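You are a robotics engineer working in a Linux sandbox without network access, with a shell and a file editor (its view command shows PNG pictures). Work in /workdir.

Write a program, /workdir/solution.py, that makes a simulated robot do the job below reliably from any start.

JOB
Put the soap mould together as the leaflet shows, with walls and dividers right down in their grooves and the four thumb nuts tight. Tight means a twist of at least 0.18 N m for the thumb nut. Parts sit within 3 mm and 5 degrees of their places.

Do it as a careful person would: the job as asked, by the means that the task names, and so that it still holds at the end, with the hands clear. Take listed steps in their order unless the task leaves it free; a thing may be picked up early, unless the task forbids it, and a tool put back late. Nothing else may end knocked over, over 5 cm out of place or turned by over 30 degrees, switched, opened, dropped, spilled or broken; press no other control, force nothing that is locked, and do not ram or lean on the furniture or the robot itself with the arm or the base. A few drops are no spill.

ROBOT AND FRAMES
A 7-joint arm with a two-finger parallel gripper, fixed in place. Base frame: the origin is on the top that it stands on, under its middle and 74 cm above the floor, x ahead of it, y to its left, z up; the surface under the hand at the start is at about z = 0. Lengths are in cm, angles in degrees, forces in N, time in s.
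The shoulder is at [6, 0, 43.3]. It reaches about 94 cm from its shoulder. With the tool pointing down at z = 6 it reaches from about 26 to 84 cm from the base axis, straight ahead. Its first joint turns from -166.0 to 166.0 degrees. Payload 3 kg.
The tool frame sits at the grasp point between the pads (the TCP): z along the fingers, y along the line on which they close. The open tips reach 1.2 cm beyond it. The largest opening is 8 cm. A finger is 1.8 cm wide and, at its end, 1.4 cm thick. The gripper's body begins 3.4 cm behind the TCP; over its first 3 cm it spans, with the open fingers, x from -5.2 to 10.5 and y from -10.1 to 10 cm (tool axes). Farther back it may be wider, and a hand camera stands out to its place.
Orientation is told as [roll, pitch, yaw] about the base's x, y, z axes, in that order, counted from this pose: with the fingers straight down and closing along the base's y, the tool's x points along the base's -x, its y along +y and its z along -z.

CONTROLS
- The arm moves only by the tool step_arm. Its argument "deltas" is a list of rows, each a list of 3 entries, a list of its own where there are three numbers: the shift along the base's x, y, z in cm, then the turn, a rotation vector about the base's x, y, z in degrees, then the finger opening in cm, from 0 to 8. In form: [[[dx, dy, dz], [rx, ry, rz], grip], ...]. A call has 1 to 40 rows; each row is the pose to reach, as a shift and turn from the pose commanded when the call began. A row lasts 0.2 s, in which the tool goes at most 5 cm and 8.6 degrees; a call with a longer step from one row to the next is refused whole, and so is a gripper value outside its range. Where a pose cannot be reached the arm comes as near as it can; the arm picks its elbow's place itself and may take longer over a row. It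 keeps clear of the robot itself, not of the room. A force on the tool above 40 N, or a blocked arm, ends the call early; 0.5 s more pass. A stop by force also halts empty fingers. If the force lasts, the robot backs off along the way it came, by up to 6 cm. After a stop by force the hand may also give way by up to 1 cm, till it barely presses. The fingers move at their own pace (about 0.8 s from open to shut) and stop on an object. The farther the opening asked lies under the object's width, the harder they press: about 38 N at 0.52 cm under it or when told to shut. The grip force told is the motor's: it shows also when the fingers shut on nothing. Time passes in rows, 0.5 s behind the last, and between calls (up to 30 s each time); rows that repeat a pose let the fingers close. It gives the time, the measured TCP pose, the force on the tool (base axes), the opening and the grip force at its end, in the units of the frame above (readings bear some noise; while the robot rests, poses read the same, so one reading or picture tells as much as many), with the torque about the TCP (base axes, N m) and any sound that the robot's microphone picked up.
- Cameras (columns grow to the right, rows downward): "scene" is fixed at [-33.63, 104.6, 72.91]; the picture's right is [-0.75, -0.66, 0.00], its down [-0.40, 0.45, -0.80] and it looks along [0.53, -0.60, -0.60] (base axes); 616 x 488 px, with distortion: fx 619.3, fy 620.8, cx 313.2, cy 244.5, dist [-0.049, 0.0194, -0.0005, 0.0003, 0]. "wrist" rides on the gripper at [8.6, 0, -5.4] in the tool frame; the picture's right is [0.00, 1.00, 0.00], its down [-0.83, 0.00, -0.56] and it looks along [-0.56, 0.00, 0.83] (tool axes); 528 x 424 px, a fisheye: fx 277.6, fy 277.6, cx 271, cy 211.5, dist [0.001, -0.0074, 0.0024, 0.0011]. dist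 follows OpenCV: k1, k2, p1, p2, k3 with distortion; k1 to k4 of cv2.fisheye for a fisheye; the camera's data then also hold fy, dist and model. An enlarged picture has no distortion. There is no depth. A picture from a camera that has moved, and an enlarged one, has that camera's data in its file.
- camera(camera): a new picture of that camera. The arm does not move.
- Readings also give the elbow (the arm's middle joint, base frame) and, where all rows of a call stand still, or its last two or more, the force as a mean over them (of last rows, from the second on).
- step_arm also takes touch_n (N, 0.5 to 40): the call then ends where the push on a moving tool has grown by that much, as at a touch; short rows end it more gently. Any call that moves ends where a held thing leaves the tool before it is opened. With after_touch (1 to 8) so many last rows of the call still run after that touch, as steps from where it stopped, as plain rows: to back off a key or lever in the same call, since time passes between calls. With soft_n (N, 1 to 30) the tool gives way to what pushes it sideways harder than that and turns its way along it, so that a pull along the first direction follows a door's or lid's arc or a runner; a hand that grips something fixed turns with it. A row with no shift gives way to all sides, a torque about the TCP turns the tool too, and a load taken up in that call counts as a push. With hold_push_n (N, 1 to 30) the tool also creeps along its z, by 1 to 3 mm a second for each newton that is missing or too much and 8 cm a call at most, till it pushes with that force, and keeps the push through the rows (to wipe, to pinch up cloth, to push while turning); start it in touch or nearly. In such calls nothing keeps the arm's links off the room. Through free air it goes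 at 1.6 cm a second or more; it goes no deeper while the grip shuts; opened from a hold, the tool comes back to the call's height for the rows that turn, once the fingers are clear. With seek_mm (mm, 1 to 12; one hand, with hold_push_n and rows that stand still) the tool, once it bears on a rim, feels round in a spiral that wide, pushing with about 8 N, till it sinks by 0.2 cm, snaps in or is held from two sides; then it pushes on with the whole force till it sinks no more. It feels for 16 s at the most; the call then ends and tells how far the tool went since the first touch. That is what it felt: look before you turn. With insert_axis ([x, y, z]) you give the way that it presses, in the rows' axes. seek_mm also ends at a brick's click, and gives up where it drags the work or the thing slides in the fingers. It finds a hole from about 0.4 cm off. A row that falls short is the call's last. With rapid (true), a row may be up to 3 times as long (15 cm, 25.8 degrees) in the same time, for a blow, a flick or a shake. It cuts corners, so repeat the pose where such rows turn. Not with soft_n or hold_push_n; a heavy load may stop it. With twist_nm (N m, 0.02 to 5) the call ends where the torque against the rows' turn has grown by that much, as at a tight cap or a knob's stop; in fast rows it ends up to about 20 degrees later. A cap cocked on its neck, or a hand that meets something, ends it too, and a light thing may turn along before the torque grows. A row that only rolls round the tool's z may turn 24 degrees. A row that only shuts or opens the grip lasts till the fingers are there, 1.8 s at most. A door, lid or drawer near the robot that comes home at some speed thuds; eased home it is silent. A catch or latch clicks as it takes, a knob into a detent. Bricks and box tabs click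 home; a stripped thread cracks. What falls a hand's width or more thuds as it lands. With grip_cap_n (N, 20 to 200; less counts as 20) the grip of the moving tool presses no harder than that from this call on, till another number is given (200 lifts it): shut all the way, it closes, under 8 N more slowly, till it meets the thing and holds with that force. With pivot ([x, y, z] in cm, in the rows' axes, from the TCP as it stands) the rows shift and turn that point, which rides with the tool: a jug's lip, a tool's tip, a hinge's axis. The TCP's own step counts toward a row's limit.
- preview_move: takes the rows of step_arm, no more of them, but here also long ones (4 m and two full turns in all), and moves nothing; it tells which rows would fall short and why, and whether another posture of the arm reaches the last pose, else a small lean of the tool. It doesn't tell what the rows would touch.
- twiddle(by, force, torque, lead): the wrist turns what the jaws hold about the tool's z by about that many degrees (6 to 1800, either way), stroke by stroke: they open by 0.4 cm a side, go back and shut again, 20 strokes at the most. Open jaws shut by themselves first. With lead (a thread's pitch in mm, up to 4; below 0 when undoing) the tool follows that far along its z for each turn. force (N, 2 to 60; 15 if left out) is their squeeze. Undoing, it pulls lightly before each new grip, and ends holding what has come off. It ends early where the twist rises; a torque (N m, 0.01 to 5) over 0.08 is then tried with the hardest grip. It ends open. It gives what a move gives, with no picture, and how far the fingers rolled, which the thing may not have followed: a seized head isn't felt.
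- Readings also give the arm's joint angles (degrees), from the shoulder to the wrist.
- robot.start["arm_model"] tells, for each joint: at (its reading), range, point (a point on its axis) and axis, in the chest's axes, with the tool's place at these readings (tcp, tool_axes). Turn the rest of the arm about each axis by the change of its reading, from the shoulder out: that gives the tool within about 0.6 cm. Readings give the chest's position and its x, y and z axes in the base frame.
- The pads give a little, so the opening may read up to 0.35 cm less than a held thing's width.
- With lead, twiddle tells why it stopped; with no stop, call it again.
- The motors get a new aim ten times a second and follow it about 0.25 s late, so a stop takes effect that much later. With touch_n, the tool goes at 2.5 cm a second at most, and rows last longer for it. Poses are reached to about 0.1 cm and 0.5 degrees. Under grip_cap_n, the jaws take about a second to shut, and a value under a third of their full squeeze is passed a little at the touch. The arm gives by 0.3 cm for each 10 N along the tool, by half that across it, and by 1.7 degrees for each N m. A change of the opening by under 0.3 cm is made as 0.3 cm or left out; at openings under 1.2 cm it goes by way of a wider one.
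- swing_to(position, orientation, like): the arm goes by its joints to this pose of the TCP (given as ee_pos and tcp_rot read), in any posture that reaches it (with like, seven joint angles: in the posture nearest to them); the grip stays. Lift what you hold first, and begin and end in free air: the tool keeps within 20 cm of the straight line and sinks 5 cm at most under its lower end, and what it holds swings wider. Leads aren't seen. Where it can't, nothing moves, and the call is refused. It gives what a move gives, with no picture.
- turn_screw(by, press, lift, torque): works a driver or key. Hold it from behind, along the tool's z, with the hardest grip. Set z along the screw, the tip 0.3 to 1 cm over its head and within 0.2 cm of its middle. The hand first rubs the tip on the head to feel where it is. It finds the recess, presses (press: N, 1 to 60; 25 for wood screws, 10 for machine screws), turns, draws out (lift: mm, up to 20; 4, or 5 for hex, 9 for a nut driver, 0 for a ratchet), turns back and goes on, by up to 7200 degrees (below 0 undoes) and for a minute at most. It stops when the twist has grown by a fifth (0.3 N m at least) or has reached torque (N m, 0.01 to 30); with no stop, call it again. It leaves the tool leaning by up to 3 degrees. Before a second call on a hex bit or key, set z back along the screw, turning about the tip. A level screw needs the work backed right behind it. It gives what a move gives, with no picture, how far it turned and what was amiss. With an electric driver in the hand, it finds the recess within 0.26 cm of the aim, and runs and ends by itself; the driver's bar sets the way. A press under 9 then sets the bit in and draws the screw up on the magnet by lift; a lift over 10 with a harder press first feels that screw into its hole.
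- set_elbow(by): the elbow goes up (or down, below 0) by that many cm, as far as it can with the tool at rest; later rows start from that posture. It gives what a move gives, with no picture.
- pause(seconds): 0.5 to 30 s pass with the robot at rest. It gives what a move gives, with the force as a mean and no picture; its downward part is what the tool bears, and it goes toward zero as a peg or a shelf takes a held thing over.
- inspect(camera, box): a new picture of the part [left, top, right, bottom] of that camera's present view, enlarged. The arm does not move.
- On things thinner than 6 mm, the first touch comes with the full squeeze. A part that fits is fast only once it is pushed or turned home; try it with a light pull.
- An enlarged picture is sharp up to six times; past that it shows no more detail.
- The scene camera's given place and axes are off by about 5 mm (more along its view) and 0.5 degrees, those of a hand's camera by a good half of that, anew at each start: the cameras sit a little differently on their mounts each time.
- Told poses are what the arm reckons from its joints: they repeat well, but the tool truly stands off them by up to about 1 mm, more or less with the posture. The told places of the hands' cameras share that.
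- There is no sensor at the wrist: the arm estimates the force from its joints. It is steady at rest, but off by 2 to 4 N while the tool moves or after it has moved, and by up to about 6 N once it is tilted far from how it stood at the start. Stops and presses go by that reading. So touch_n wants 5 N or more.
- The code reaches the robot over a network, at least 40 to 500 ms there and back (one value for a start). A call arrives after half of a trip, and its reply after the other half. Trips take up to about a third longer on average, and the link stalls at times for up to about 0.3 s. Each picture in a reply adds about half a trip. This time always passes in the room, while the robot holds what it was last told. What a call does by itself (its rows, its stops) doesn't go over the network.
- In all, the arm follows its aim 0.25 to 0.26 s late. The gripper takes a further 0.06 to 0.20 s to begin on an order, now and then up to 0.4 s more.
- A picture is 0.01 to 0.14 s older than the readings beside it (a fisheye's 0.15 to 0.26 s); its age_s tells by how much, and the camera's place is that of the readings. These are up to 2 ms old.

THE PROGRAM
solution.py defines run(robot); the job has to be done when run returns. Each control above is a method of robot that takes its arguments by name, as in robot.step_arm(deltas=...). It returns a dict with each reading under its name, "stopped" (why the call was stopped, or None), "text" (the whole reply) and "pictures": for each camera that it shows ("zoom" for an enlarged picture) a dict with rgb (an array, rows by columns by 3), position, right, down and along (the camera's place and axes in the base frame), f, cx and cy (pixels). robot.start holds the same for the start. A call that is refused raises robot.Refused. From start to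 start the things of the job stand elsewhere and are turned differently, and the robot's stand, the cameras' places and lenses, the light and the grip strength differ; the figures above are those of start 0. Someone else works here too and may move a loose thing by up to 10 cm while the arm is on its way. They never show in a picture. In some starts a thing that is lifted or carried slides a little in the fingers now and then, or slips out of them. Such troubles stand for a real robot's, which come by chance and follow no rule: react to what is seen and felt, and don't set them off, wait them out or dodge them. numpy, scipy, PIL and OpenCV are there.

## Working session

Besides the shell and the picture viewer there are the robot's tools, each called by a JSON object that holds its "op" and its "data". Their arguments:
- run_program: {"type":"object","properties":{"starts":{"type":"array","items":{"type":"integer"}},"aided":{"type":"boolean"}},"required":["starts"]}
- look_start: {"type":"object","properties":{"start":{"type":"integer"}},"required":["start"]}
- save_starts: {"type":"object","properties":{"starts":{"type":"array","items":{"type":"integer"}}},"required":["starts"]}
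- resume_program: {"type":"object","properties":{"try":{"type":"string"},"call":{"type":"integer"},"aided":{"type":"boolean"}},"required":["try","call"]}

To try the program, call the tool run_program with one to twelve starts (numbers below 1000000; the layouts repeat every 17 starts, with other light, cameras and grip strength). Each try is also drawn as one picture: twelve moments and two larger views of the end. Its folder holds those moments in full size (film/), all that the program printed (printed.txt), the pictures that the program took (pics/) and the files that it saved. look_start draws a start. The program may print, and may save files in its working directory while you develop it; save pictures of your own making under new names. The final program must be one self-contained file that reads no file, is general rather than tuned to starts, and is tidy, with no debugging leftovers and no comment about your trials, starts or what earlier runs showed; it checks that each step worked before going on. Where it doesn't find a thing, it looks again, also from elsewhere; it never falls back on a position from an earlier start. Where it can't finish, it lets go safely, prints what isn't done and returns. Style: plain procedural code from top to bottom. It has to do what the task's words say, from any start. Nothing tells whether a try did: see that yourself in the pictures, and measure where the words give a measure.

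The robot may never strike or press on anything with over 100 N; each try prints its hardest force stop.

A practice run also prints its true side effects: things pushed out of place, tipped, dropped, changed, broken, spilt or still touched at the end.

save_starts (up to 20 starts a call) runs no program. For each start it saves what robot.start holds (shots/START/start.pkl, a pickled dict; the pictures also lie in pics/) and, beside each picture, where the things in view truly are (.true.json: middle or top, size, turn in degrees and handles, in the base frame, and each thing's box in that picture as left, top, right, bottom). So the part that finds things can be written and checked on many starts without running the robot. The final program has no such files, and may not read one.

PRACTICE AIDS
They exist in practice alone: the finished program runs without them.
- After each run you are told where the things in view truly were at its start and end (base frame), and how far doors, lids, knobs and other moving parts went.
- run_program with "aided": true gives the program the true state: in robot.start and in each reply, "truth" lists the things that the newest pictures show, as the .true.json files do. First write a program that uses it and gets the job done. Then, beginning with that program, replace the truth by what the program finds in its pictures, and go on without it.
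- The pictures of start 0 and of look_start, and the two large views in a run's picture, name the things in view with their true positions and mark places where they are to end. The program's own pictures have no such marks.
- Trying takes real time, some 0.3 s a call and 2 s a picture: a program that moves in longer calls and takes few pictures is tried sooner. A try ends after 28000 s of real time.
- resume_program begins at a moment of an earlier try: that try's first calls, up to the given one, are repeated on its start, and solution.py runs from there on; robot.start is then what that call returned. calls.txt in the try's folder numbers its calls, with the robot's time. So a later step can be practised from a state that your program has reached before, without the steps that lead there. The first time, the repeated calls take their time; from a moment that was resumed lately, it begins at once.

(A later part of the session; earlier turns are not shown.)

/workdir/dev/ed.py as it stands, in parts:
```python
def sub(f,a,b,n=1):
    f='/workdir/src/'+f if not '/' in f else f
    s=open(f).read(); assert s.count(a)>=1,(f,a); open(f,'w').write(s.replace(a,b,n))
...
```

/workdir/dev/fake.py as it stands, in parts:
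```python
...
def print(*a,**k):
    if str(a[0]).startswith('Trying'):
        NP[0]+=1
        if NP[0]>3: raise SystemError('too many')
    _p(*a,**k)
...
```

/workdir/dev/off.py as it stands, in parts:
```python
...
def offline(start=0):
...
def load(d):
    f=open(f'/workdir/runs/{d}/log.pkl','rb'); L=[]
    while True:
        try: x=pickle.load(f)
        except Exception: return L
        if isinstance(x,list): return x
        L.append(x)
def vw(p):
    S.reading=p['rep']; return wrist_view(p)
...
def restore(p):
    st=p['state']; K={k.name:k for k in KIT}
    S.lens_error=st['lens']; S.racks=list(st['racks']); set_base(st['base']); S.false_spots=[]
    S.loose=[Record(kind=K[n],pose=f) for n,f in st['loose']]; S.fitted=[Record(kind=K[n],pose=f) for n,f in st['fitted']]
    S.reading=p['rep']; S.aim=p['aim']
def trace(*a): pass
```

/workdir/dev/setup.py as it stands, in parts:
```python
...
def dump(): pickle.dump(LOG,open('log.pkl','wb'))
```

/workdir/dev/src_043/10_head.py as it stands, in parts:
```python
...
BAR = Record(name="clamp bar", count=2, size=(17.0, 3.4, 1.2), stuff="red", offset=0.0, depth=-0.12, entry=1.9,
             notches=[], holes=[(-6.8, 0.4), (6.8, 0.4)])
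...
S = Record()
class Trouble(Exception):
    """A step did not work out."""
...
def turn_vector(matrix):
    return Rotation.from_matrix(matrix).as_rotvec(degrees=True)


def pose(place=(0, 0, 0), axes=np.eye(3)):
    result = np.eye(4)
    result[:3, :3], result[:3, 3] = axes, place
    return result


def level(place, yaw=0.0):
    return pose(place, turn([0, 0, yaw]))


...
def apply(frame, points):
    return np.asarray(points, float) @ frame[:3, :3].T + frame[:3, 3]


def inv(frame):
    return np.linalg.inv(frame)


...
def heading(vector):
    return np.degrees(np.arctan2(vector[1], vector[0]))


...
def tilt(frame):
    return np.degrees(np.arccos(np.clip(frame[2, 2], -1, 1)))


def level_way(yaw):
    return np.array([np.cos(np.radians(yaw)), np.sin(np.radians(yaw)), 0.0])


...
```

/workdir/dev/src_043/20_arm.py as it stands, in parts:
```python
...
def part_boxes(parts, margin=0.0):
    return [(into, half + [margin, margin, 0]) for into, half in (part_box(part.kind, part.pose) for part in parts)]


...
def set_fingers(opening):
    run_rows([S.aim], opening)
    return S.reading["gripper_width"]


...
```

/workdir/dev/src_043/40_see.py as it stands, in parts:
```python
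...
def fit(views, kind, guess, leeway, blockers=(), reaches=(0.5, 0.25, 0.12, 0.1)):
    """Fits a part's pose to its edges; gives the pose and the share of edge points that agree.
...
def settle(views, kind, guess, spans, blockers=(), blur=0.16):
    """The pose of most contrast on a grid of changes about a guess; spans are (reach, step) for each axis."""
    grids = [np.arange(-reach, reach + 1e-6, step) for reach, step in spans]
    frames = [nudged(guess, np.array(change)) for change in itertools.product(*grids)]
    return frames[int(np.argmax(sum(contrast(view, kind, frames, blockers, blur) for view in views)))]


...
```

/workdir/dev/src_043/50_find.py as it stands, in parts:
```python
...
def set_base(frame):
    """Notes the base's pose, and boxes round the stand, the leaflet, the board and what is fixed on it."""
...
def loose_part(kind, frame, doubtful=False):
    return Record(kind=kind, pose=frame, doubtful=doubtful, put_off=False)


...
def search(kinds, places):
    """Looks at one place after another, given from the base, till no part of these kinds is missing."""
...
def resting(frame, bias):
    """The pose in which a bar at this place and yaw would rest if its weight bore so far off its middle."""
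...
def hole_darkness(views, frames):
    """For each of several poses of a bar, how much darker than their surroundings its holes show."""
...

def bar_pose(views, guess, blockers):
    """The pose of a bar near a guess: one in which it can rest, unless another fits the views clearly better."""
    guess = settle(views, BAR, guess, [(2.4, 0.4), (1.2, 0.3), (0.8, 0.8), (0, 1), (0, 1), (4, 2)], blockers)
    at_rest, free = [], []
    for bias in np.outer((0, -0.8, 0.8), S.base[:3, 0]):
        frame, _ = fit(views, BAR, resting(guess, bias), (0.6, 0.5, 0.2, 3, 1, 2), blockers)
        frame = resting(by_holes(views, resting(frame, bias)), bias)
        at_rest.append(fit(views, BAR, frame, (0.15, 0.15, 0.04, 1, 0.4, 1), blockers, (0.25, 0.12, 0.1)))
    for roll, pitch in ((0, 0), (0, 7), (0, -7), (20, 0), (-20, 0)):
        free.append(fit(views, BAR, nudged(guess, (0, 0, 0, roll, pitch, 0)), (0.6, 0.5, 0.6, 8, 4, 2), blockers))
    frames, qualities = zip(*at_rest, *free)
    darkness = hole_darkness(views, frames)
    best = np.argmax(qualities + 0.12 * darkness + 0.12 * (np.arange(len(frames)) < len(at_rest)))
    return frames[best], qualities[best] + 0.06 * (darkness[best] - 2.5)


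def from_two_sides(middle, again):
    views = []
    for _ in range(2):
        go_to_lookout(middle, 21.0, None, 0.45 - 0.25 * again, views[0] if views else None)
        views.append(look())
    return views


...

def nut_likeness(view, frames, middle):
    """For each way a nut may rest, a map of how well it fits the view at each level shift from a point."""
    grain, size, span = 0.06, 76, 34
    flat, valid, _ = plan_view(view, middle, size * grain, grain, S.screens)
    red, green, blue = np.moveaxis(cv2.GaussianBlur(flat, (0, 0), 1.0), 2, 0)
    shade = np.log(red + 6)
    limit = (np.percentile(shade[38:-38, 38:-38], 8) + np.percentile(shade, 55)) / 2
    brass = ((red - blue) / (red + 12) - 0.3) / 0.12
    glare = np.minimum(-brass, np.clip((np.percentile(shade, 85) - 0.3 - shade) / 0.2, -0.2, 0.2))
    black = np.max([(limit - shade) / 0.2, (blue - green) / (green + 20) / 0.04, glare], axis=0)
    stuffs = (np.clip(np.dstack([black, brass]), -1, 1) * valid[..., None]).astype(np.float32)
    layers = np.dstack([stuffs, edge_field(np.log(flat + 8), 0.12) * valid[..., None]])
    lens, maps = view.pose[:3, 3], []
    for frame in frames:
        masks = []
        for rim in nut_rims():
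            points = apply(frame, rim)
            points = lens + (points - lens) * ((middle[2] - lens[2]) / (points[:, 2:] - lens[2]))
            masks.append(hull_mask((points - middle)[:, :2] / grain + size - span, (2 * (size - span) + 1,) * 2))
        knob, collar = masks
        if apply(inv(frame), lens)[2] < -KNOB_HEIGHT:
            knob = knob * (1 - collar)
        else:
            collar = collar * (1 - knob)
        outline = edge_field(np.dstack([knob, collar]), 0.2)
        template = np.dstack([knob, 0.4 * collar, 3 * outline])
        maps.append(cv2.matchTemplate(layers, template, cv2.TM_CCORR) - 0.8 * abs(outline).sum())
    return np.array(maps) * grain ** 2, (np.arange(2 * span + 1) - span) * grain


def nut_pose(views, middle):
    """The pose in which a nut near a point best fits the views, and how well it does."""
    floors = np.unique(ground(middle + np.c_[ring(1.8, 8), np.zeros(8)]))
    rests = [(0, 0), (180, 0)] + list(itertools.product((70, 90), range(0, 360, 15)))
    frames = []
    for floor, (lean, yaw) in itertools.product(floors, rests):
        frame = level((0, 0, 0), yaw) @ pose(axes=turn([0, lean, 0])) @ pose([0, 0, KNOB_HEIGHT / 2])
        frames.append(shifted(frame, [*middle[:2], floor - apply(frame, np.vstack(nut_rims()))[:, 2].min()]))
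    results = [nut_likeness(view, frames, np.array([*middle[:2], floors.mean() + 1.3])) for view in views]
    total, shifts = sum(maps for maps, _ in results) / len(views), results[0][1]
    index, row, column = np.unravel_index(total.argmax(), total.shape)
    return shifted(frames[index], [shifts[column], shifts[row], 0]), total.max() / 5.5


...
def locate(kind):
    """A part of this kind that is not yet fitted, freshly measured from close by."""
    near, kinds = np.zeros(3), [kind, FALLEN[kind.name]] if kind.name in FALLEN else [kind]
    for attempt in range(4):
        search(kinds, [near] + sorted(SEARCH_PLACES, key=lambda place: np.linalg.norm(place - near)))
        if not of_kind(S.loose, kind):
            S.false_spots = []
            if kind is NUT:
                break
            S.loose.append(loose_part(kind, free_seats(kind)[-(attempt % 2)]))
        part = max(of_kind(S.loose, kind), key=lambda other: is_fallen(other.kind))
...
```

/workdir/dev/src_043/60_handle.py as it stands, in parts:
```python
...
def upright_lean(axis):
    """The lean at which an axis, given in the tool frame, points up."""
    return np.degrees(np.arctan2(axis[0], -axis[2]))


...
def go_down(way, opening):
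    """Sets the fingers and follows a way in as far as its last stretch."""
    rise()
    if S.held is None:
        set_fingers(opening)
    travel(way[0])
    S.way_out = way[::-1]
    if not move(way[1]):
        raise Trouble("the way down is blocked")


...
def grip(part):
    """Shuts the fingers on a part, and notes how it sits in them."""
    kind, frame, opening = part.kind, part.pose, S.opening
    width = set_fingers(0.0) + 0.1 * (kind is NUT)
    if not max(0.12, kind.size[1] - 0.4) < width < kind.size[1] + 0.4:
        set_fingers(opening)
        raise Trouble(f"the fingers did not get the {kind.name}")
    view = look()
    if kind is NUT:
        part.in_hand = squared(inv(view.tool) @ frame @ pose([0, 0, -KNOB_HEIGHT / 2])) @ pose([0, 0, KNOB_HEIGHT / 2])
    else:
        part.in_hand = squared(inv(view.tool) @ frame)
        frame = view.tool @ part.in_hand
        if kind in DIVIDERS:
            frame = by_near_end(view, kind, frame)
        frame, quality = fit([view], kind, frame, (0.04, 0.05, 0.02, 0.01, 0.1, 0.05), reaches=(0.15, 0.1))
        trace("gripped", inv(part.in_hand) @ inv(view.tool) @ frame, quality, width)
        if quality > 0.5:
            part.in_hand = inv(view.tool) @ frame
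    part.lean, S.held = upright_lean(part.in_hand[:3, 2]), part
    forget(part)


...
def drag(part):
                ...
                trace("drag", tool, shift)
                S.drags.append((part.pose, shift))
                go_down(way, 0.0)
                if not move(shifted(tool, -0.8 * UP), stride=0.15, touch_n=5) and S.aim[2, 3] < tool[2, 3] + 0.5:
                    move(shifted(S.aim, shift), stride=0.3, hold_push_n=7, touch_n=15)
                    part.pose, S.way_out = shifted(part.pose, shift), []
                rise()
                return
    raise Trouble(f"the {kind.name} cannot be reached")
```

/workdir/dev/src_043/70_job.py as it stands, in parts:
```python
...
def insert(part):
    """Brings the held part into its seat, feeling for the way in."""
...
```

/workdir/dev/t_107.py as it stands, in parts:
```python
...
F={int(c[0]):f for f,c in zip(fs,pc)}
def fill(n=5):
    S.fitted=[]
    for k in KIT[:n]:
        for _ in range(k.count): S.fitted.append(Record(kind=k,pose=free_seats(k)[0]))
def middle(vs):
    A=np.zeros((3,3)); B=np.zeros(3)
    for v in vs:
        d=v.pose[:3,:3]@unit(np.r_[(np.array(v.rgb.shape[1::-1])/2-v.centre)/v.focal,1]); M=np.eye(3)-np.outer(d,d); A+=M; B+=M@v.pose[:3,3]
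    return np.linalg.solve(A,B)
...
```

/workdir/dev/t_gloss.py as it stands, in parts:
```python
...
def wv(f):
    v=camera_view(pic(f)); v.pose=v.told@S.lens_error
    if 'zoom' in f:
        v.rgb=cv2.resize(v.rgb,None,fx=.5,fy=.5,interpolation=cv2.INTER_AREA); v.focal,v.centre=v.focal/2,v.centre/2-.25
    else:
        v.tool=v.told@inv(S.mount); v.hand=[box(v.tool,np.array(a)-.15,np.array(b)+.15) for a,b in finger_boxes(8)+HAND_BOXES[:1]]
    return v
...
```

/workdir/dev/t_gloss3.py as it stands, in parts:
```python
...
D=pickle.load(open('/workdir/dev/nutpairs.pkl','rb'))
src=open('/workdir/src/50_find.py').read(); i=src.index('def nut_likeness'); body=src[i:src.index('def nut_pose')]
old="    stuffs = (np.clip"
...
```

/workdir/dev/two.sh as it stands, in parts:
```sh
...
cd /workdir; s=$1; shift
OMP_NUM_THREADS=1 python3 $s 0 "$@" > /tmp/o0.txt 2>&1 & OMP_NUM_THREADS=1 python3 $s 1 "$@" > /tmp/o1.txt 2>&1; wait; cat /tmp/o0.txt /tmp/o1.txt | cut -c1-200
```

```bash
cd /workdir; cat > dev/t_107b.py <<'EOF'
exec(open('/workdir/dev/t_107.py').read().split("if __name__=='__main__':\n    fill(4)")[0])
print(S.lens_error[:3,3],turn_vector(S.lens_error[:3,:3]),S.base[:3,3])
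L=load('044_start107'); restore(L[52]); print(S.lens_error[:3,3],turn_vector(S.lens_error[:3,:3]),S.base[:3,3])
for pairs in (((225,228),(231,234)),((327,330),(333,336))):
  for g in (level((36.4,77.9,2.2),0),level((36.1,77.4,2.2),0),level((36.5,77.8,2.2),176)):
    for a,b in pairs:
        vs=[wv(F[a]),wv(F[b])]
        g,q=bar_pose(vs,level([*g[:2,3],2.0],heading(g[:,0])),S.screens+part_boxes(S.fitted)); print(a,g[:3,3],round(heading(g[:,0]),1),round(tilt(g),1),round(q,2),hole_darkness(vs,[g]))
EOF
python3 dev/t_107b.py
```

```text
0.9991220368744512
[-0.18  0.09  0.44] [-0.28  0.27 -0.08] [34.39 40.92  3.2 ]
[-0.17  0.13  0.44] [-0.23  0.26 -0.05] [34.41 40.95  3.2 ]
225 [36.39 77.47  2.36] -0.1 0.7 0.72 [3.47]
231 [36.39 77.78  2.43] 3.3 0.5 0.5 [1.37]
225 [36.39 77.47  2.36] -0.1 0.7 0.72 [3.49]
231 [36.39 77.77  2.43] 3.3 0.5 0.49 [1.37]
225 [36.39 77.47  2.36] 179.9 0.7 0.73 [3.48]
231 [36.4  77.42  2.38] -179.7 0.4 0.75 [2.57]
327 [36.43 77.47  2.37] 0.2 0.4 0.58 [3.17]
333 [36.37 77.41  2.4 ] -0.0 0.0 0.74 [2.71]
327 [36.43 77.47  2.37] 0.1 0.4 0.56 [3.22]
333 [36.37 77.41  2.4 ] -0.0 0.0 0.74 [2.71]
327 [36.43 77.47  2.37] -179.9 0.4 0.56 [3.21]
333 [36.37 77.41  2.4 ] 180.0 0.0 0.74 [2.71]
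```

```bash
cd /workdir; cat > dev/t_107d.py <<'EOF'
exec(open('/workdir/dev/t_107.py').read().split("if __name__=='__main__':\n    fill(4)")[0])
for c,lead,h in ((225,.45,21),(228,.45,21),(231,.2,21),(234,.2,21),(237,.4,26),(327,.45,21),(330,.45,21),(333,.2,21),(336,.2,21),(339,.4,26)):
    v=wv(F[c]); yaw=heading(v.tool[:,1])-90
    print(c,v.told[:3,3].round(1),round(yaw),[(v.told[:2,3]+h*max(0,lead+m)*level_way(yaw)[:2]).round(1).tolist() for m in (0,.2,-.2,-.4,.45)])
L=load('044_start107'); restore(L[52])
vs=[wv(F[225]),wv(F[228])]
rng=np.random.default_rng(0)
for i in range(14):
    g=level((36.4+rng.normal()*.8,77.6+rng.normal()*.5,2.0),rng.choice([0,4,176]))
    f,q=bar_pose(vs,g,S.screens+part_boxes(S.fitted)); print(g[:2,3].round(1),round(heading(g[:,0])),f[:3,3],round(heading(f[:,0]),1),round(tilt(f),1),round(q,2),hole_darkness(vs,[f]))
EOF
python3 dev/t_107d.py
```

```text
0.9991220368744512
225 [29.4 65.4 23.1] 60 [[34.1, 73.6], [36.2, 77.2], [32.0, 70.0], [29.9, 66.3], [38.8, 81.8]]
228 [45.7 61.1 23. ] -240 [[41.0, 69.3], [38.9, 72.9], [43.1, 65.6], [45.2, 62.0], [36.3, 77.5]]
231 [36.3 77.8 23.1] -150 [[32.7, 75.7], [29.0, 73.6], [36.3, 77.8], [36.3, 77.8], [24.5, 71.0]]
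234 [32.6 64.1 23. ] 75 [[33.7, 68.2], [34.8, 72.2], [32.6, 64.1], [32.6, 64.1], [36.1, 77.3]]
237 [32.3 62.6 29.2] 75 [[35.0, 72.7], [36.4, 77.7], [33.7, 67.7], [32.3, 62.6], [38.1, 84.0]]
327 [25.6 67.4 23. ] 30 [[33.7, 72.1], [37.4, 74.2], [30.1, 70.0], [26.5, 67.9], [41.9, 76.8]]
330 [41.9 57.9 23. ] 90 [[42.0, 67.4], [42.0, 71.6], [41.9, 63.2], [41.9, 59.0], [42.0, 76.8]]
333 [39.6 77.8 23. ] -150 [[35.9, 75.7], [32.3, 73.6], [39.6, 77.8], [39.6, 77.8], [27.7, 71.0]]
336 [35.3 63.  23. ] 75 [[36.4, 67.0], [37.4, 71.1], [35.3, 63.0], [35.3, 63.0], [38.8, 76.2]]
339 [34.5 61.9 29.2] 75 [[37.2, 71.9], [38.5, 76.9], [35.8, 66.9], [34.5, 61.9], [40.1, 83.2]]
[36.5 77.5] 0 [36.39 77.47  2.36] -0.1 0.7 0.73 [3.48]
[36.5 77.3] 0 [36.39 77.47  2.36] -0.1 0.7 0.73 [3.48]
[36.7 78.3] 176 [36.39 77.46  2.36] 179.9 0.7 0.73 [3.47]
[35.8 77. ] 176 [36.39 77.47  2.36] 179.9 0.7 0.73 [3.48]
[35.9 77.6] 4 [36.39 77.46  2.36] -0.1 0.7 0.73 [3.47]
[36.2 77. ] 176 [36.39 77.47  2.36] 179.9 0.7 0.73 [3.48]
[35.8 77.3] 0 [36.39 77.47  2.36] -0.1 0.7 0.73 [3.48]
[36.7 78.1] 4 [36.39 77.47  2.36] -0.1 0.7 0.73 [3.48]
[36.3 78.3] 0 [36.39 77.47  2.36] -0.1 0.7 0.73 [3.48]
[36.7 78.1] 176 [36.39 77.46  2.36] 179.9 0.7 0.72 [3.48]
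[36.5 77.2] 176 [36.38 77.47  2.36] 179.9 0.7 0.73 [3.48]
[36.  77.7] 176 [36.39 77.46  2.36] 179.9 0.7 0.73 [3.46]
[35.6 77.5] 176 [36.39 77.46  2.36] 179.9 0.8 0.72 [3.48]
[36.8 77.7] 0 [36.39 77.77  2.36] -2.6 0.2 0.43 [1.5]
```

```bash
cd /workdir; cat dev/t_gloss4.py; cat > dev/t_nutreg.py <<'EOF'
exec(open('/workdir/dev/t_107.py').read().split("if __name__=='__main__':\n    fill(4)")[0])
import inspect as I
src=open('/workdir/src/50_find.py').read(); a=src.index('def nut_likeness'); b=src.index('def nut_pose'); base=src[a:b]
V={'old':base,
   'mask':base.replace('grain, S.screens)','grain, S.screens + part_boxes(S.fitted))'),
   'veto':base.replace("    stuffs = ","    black = np.minimum(black, (0.3 - (blue - red) / (blue + 20)) / 0.08)\n    stuffs = ")}
V['both']=V['veto'].replace('grain, S.screens)','grain, S.screens + part_boxes(S.fitted))')
def allv(tag,vs,m):
    out=[]
    for n,s in V.items():
        exec(s,globals()); fr,q=nut_pose(vs,np.r_[m[:2],2.0]); out.append(f'{n} {fr[0,3]:.1f},{fr[1,3]:.1f},{tilt(fr):.0f} q{q:.2f}')
    print(tag,' | '.join(out),flush=True)
fill()
for a,b in ((554,558),(562,566),(689,693),(697,701),(716,720),(724,728),(529,533),(581,585),(617,621),(653,657)):
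    vs=[wv(F[a]),wv(F[b])]; allv(a,vs,middle(vs))
EOF
python3 dev/t_nutreg.py
```

```text
exec(open('/workdir/dev/t_gloss.py').read().split("if __name__")[0])
from multiprocessing import Pool
cv2.setNumThreads(1)
D=pickle.load(open('/workdir/dev/nutpairs.pkl','rb'))
def one(x): S.racks=[]; set_base(x['base']); return nut_pose(x['views'],x['m'])
with Pool(2) as p: R=p.map(one,D,chunksize=4)
for n,(x,(f,q)) in enumerate(zip(D,R)):
    ch=np.linalg.norm(f[:3,3]-x['fr'][:3,3])>.1 or abs(tilt(f)-tilt(x['fr']))>1
    if q<.85 or ch: print(n,x['d'][-2:],x['fr'][:3,3].round(1),round(tilt(x['fr'])),round(x['q'],2),'->',round(q,2),(f[:3,3].round(1),round(tilt(f))) if ch else '')
ims=[]
for n in (68,69,70,71,74,78):
    col=[]
    for v in D[n]['views']:
        im=(255*(v.rgb/255.)**.6).astype(np.uint8).copy()
        for q in project(v,apply(R[n][0],np.vstack(nut_rims()))): cv2.circle(im,(int(q[0]),int(q[1])),0,(0,255,0),-1)
        im=cv2.resize(im,(250,250)); cv2.putText(im,str(n),(4,20),0,.6,(255,255,0),2); col.append(im)
    ims.append(np.vstack(col))
cv2.imwrite('/workdir/dev/o.png',np.hstack(ims)[...,::-1])
0.9991220368744512
554 old 29.6,40.6,0 q0.70 | mask 29.6,42.1,0 q0.28 | veto 30.2,42.2,70 q0.50 | both 29.6,42.1,0 q0.28
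562 old 30.2,41.3,0 q1.13 | mask 30.2,39.2,0 q0.30 | veto 31.4,40.8,0 q0.82 | both 30.2,39.2,0 q0.27
689 old 32.7,41.6,0 q0.59 | mask 32.6,42.7,0 q0.39 | veto 31.8,42.1,0 q0.43 | both 31.8,42.7,0 q0.37
697 old 31.8,41.4,0 q1.00 | mask 31.8,41.8,0 q0.55 | veto 31.8,41.8,0 q0.71 | both 31.8,41.9,0 q0.49
716 old 34.2,40.5,0 q0.78 | mask 32.7,42.7,0 q0.38 | veto 33.2,42.8,0 q0.45 | both 32.7,42.8,0 q0.36
724 old 33.1,41.0,0 q0.90 | mask 32.5,41.6,0 q0.36 | veto 32.5,41.6,0 q0.50 | both 32.5,41.6,0 q0.28
529 old 7.4,47.9,0 q1.36 | mask 7.4,47.9,0 q1.36 | veto 7.4,47.9,0 q1.36 | both 7.4,47.9,0 q1.36
581 old 16.4,53.6,0 q1.38 | mask 16.4,53.6,0 q1.38 | veto 16.4,53.6,0 q1.38 | both 16.4,53.6,0 q1.38
617 old 13.4,32.9,0 q1.19 | mask 13.4,32.9,0 q1.19 | veto 13.4,32.9,0 q1.19 | both 13.4,32.9,0 q1.19
653 old 21.4,49.8,0 q1.10 | mask 21.4,49.8,0 q1.10 | veto 21.4,49.8,0 q1.10 | both 21.4,49.8,0 q1.10
```

```bash
cd /workdir; python3 - <<'EOF'
import sys; sys.path.insert(0,'dev')
from ed import sub
sub('src/50_find.py','grain, grain, S.screens)','grain, grain, S.screens + part_boxes(S.fitted))')
sub('src/50_find.py','doubtful=doubtful, put_off=False)','doubtful=doubtful, put_off=False, misses=0)')
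sub('src/50_find.py','''    """A part of this kind that is not yet fitted, freshly measured from close by."""
''','''    """A part of this kind that is not yet fitted, measured from close by; one often missed is sought anew."""
    S.loose = [part for part in S.loose if part.misses < 3]
''')
sub('src/60_handle.py','''        set_fingers(opening)
        raise Trouble(f"the fingers did not get''','''        set_fingers(opening)
        part.misses += 1
        raise Trouble(f"the fingers did not get''')
sub('src/60_handle.py','''    raise Trouble(f"the {kind.name} cannot be reached")''','''    part.misses += 1
    raise Trouble(f"the {kind.name} cannot be reached")''')
sub('src/60_handle.py','''    part.lean, S.held = upright_lean(part.in_hand[:3, 2]), part
''','''    part.lean, part.misses, S.held = upright_lean(part.in_hand[:3, 2]), 0, part
''')
EOF
cat > dev/mk_barpairs.py <<'EOF'
exec(open('/workdir/dev/off.py').read())
import re
offline(0); D=[]
for d in sorted(glob.glob('/workdir/runs/0[23][0-9]_start*/log.pkl')):
    d=d.split('/')[-2]
    if not ('020'<=d[:3]<='031') or d[:3] in('025','026','027','028','029','030'): continue
    rows=[l for l in open(f'/workdir/runs/{d}/trace.txt') if 'located clamp bar' in l and 'measure_on_mould' not in l]
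    if not rows: continue
    L=load(d)
    for l in rows:
        i=int(re.search(r'#(\d+)',l).group(1)); n=[float(x) for x in re.findall(r'-?\d+\.?\d*',l.split('clamp bar')[1])]
        if n[6]<0.55 or i>=len(L) or 'racks' not in L[i]['state'] or L[i]['tag']!=L[i-1]['tag']: continue
        restore(L[i]); S.mounts=[]
        D.append(dict(d=d,i=i,views=[vw(L[i-1]),vw(L[i])],base=S.base,blockers=S.screens+part_boxes(S.loose+S.fitted),fr=pose(n[:3],Rotation.from_euler('xyz',n[3:6],degrees=True).as_matrix()),q=n[6]))
        for v in D[-1]['views']: v.rgb=v.rgb.astype(np.uint8)
print(len(D),np.percentile([x['q'] for x in D],[10,50,90])); pickle.dump(D,open('/workdir/dev/barpairs.pkl','wb'))
EOF
python3 dev/mk_barpairs.py
```

```text
189 [0.69 0.82 0.91]
```

```bash
cd /workdir; cat > dev/t_barreg.py <<'EOF'
import os; os.environ['OMP_NUM_THREADS']=os.environ['OPENBLAS_NUM_THREADS']='1'
exec(open('/workdir/dev/off.py').read())
from multiprocessing import Pool
cv2.setNumThreads(1); offline(0)
D=pickle.load(open('/workdir/dev/barpairs.pkl','rb'))
D=sorted(D,key=lambda x:x['q']); D=D[:30]+D[30::5]
src=open('/workdir/src/50_find.py').read(); base=src[src.index('def bar_pose'):src.index('def from_two_sides')]
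V={'old':base}
V['new']=base.replace("    guess = settle(","    guess = settle(views, BAR, guess, [(6, 0.75), (1.2, 0.6), (0, 1), (0, 1), (0, 1), (6, 3)], blockers, 0.4)\n    guess = settle(").replace(
"    for bias in np.outer((0, -0.8, 0.8), S.base[:3, 0]):\n        frame, _ = fit(views, BAR, resting(guess, bias),","    for bias, spin in zip(np.outer((0, -0.8, 0.8, 0, 0), S.base[:3, 0]), (0, 0, 0, -3, 3)):\n        frame, _ = fit(views, BAR, resting(guess @ level((0, 0, 0), spin), bias),")
V['spin']=base.replace(
"    for bias in np.outer((0, -0.8, 0.8), S.base[:3, 0]):\n        frame, _ = fit(views, BAR, resting(guess, bias),","    for bias, spin in zip(np.outer((0, -0.8, 0.8, 0, 0), S.base[:3, 0]), (0, 0, 0, -3, 3)):\n        frame, _ = fit(views, BAR, resting(guess @ level((0, 0, 0), spin), bias),")
def one(a):
    n,name=a; x=D[n]; exec(V[name],globals()); S.racks=[]; set_base(x['base'])
    for v in x['views']: v.rgb=v.rgb.astype(np.float32)
    rng=np.random.default_rng(n); out=[]
    for along in (1.0,3.5):
        g=level([*x['fr'][:2,3],2.0],heading(x['fr'][:,0]))@level((rng.normal()*along,rng.normal()*.5,0),rng.normal()*2.5)
        f,q=bar_pose(x['views'],g,x['blockers']); e=np.linalg.norm(apply(f,[(6.8,0,0),(-6.8,0,0)])-apply(x['fr'],[(6.8,0,0),(-6.8,0,0)]),axis=1).max(); out.append((e,q))
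    return out
for name in V:
    t=time.time()
    with Pool(2) as p: R=np.array(p.map(one,[(n,name) for n in range(len(D))],chunksize=2))
    np.save(f'/workdir/dev/barreg_{name}.npy',R)
    for k in (0,1):
        e,q=R[:,k].T; print(name,k,len(D),'good',((e<.35)&(q>.55)).sum(),'wrong accepted',[(n,round(e[n],1),round(q[n],2),round(D[n]['q'],2)) for n in np.where((e>=.35)&(q>.55))[0]],'rejected',(q<=.55).sum(),round(time.time()-t),flush=True)
EOF
timeout 570 python3 dev/t_barreg.py
```

```text
old 0 62 good 49 wrong accepted [(1, 2.4, 0.78, 0.59), (4, 0.4, 0.84, 0.62), (6, 0.5, 0.78, 0.63), (11, 0.6, 0.81, 0.66)] rejected 9 139
old 1 62 good 29 wrong accepted [(4, 0.4, 0.84, 0.62), (6, 0.5, 0.78, 0.63), (11, 0.6, 0.81, 0.66)] rejected 30 139
new 0 62 good 52 wrong accepted [(1, 2.4, 0.78, 0.59), (4, 0.4, 0.84, 0.62), (6, 0.5, 0.78, 0.63), (11, 0.6, 0.81, 0.66), (21, 0.7, 0.63, 0.7)] rejected 5 166
new 1 62 good 51 wrong accepted [(1, 2.4, 0.78, 0.59), (4, 0.4, 0.84, 0.62), (6, 0.5, 0.78, 0.63), (11, 0.6, 0.81, 0.66), (21, 0.6, 0.78, 0.7)] rejected 6 166
spin 0 62 good 51 wrong accepted [(1, 2.4, 0.79, 0.59), (4, 0.4, 0.84, 0.62), (6, 0.5, 0.78, 0.63), (11, 0.6, 0.81, 0.66)] rejected 7 178
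spin 1 62 good 31 wrong accepted [(4, 0.4, 0.84, 0.62), (6, 0.5, 0.78, 0.63), (11, 0.6, 0.81, 0.66)] rejected 28 178
```

```bash
cd /workdir; python3 - <<'EOF'
import sys; sys.path.insert(0,'dev')
from ed import sub
sub('src/50_find.py',"    guess = settle(views, BAR, guess, [(2.4,","    guess = settle(views, BAR, guess, [(6, 0.75), (1.2, 0.6), (0, 1), (0, 1), (0, 1), (6, 3)], blockers, 0.4)\n    guess = settle(views, BAR, guess, [(2.4,")
sub('src/50_find.py',"    for bias in np.outer((0, -0.8, 0.8), S.base[:3, 0]):\n        frame, _ = fit(views, BAR, resting(guess, bias),","    for bias, spin in zip(np.outer((0, -0.8, 0.8, 0, 0), S.base[:3, 0]), (0, 0, 0, -3, 3)):\n        frame, _ = fit(views, BAR, resting(guess @ level((0, 0, 0), spin), bias),")
EOF
cat > dev/t_nutreg2.py <<'EOF'
import os; os.environ['OMP_NUM_THREADS']=os.environ['OPENBLAS_NUM_THREADS']='1'
exec(open('/workdir/dev/off.py').read())
import re
from multiprocessing import Pool
cv2.setNumThreads(1); offline(0)
def one(d):
    out=[]; rows=[l for l in open(f'/workdir/runs/{d}/trace.txt') if 'located thumb nut' in l]; L=load(d)
    for l in rows:
        i=int(re.search(r'#(\d+)',l).group(1)); n=[float(x) for x in re.findall(r'-?\d+\.?\d*',l.split('thumb nut')[1])]
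        if n[6]<0.7 or 'racks' not in L[i]['state']: continue
        restore(L[i]); S.mounts=[]; u,v,_=apply(inv(S.base),n[:3])
        if v<-16.5 or abs(u)>22: continue
        vs=[]
        for j in (i-2,i):
            c=vw(L[j]); c.rgb=cv2.resize(c.rgb,None,fx=.5,fy=.5,interpolation=cv2.INTER_AREA); c.focal,c.centre=c.focal/2,c.centre/2-.25; vs.append(c)
        m=np.r_[n[:2],2.0]+[.4,-.3,0]; f1,q1=nut_pose(vs,m); S.fitted=[]; f0,q0=nut_pose(vs,m)
        out.append(f'{d} {u:.1f},{v:.1f} q {q0:.2f}->{q1:.2f} moved {np.linalg.norm(f0[:3,3]-f1[:3,3]):.2f} tilt {tilt(f0):.0f}->{tilt(f1):.0f}')
    return out
ds=[d.split('/')[-2] for d in sorted(glob.glob('/workdir/runs/02[14]_start*/log.pkl')+glob.glob('/workdir/runs/031_start*/log.pkl'))]
with Pool(2) as p:
    for o in p.map(one,ds):
        for l in o: print(l)
EOF
timeout 560 python3 dev/t_nutreg2.py
```

```text
021_start37 -3.5,-15.5 q 0.99->0.99 moved 0.00 tilt 0->0
021_start37 -15.2,-16.2 q 1.39->1.39 moved 0.00 tilt 0->0
021_start37 -7.7,-15.4 q 1.29->1.29 moved 0.00 tilt 0->0
021_start37 2.0,-16.4 q 1.18->1.18 moved 0.00 tilt 0->0
021_start40 10.8,-16.3 q 1.24->1.24 moved 0.00 tilt 0->0
021_start43 -6.0,-16.2 q 1.23->1.23 moved 0.00 tilt 0->0
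021_start43 10.4,-15.6 q 1.38->1.38 moved 0.00 tilt 0->0
021_start45 10.6,-15.5 q 1.29->1.29 moved 0.00 tilt 0->0
021_start45 -9.0,-16.4 q 1.33->1.33 moved 0.00 tilt 0->0
021_start47 -3.5,-15.4 q 1.07->1.07 moved 0.00 tilt 0->0
021_start49 10.5,-15.5 q 1.28->1.28 moved 0.00 tilt 0->0
021_start50 -5.0,-14.9 q 1.31->1.31 moved 0.00 tilt 0->0
021_start57 10.8,-16.2 q 1.27->1.27 moved 0.00 tilt 0->0
021_start57 15.7,-14.5 q 1.32->1.32 moved 0.00 tilt 0->0
024_start59 -7.5,-12.7 q 1.26->1.26 moved 0.00 tilt 0->0
024_start60 -5.9,-16.3 q 1.18->1.18 moved 0.00 tilt 0->0
024_start60 10.5,-15.5 q 1.40->1.40 moved 0.00 tilt 0->0
024_start61 -11.2,-16.3 q 1.33->1.33 moved 0.00 tilt 0->0
024_start62 10.5,-15.5 q 1.18->1.18 moved 0.00 tilt 0->0
024_start64 -3.5,-15.4 q 1.39->1.39 moved 0.00 tilt 0->0
024_start65 -11.2,-16.3 q 1.30->1.30 moved 0.00 tilt 0->0
024_start66 10.5,-15.5 q 1.30->1.30 moved 0.00 tilt 0->0
031_start71 -3.4,-15.6 q 1.20->1.20 moved 0.00 tilt 0->0
031_start71 -13.1,-16.5 q 1.31->1.31 moved 0.00 tilt 0->0
031_start71 -7.7,-15.5 q 1.10->1.10 moved 0.00 tilt 0->0
031_start71 2.1,-16.5 q 1.10->1.10 moved 0.00 tilt 0->0
031_start72 -6.0,-12.6 q 1.01->1.01 moved 0.00 tilt 0->0
031_start72 10.4,-15.5 q 1.41->1.41 moved 0.00 tilt 0->0
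031_start73 -8.9,-13.0 q 1.28->1.28 moved 0.00 tilt 0->0
031_start74 10.9,-16.2 q 1.24->1.24 moved 0.00 tilt 0->0
031_start76 2.9,-13.5 q 1.26->1.26 moved 0.00 tilt 0->0
031_start76 -7.5,-12.8 q 1.07->1.07 moved 0.00 tilt 0->0
031_start77 10.4,-15.6 q 0.95->0.95 moved 0.00 tilt 0->0
031_start79 10.4,-15.5 q 1.43->1.43 moved 0.00 tilt 0->0
```

```bash
cd /workdir; python3 dev/final.py; cp solution.py dev/final_045.py; cp -r src dev/src_045; diff dev/final_043.py solution.py
```

```text
1917 lines; long: []
unused top: ['run']
blank runs 0 ['s\n\ndef turn(vector):', 'e\n\ndef forward(joints):', 'g\n\ndef measured():', 's\n\ndef camera_view(picture):', 's\n\ndef prism_edges(corners, top, bottom, gap, closed=True):']
848c848
<     return Record(kind=kind, pose=frame, doubtful=doubtful, put_off=False)
---
>     return Record(kind=kind, pose=frame, doubtful=doubtful, put_off=False, misses=0)
1008a1009
>     guess = settle(views, BAR, guess, [(6, 0.75), (1.2, 0.6), (0, 1), (0, 1), (0, 1), (6, 3)], blockers, 0.4)
1011,1012c1012,1013
<     for bias in np.outer((0, -0.8, 0.8), S.base[:3, 0]):
<         frame, _ = fit(views, BAR, resting(guess, bias), (0.6, 0.5, 0.2, 3, 1, 2), blockers)
---
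>     for bias, spin in zip(np.outer((0, -0.8, 0.8, 0, 0), S.base[:3, 0]), (0, 0, 0, -3, 3)):
>         frame, _ = fit(views, BAR, resting(guess @ level((0, 0, 0), spin), bias), (0.6, 0.5, 0.2, 3, 1, 2), blockers)
1079c1080
<     flat, valid, _ = plan_view(view, middle, size * grain, grain, S.screens)
---
>     flat, valid, _ = plan_view(view, middle, size * grain, grain, S.screens + part_boxes(S.fitted))
1143c1144,1145
<     """A part of this kind that is not yet fitted, freshly measured from close by."""
---
>     """A part of this kind that is not yet fitted, measured from close by; one often missed is sought anew."""
>     S.loose = [part for part in S.loose if part.misses < 3]
1402a1405
>         part.misses += 1
1415c1418
<     part.lean, S.held = upright_lean(part.in_hand[:3, 2]), part
---
>     part.lean, part.misses, S.held = upright_lean(part.in_hand[:3, 2]), 0, part
1620a1624
>     part.misses += 1
```

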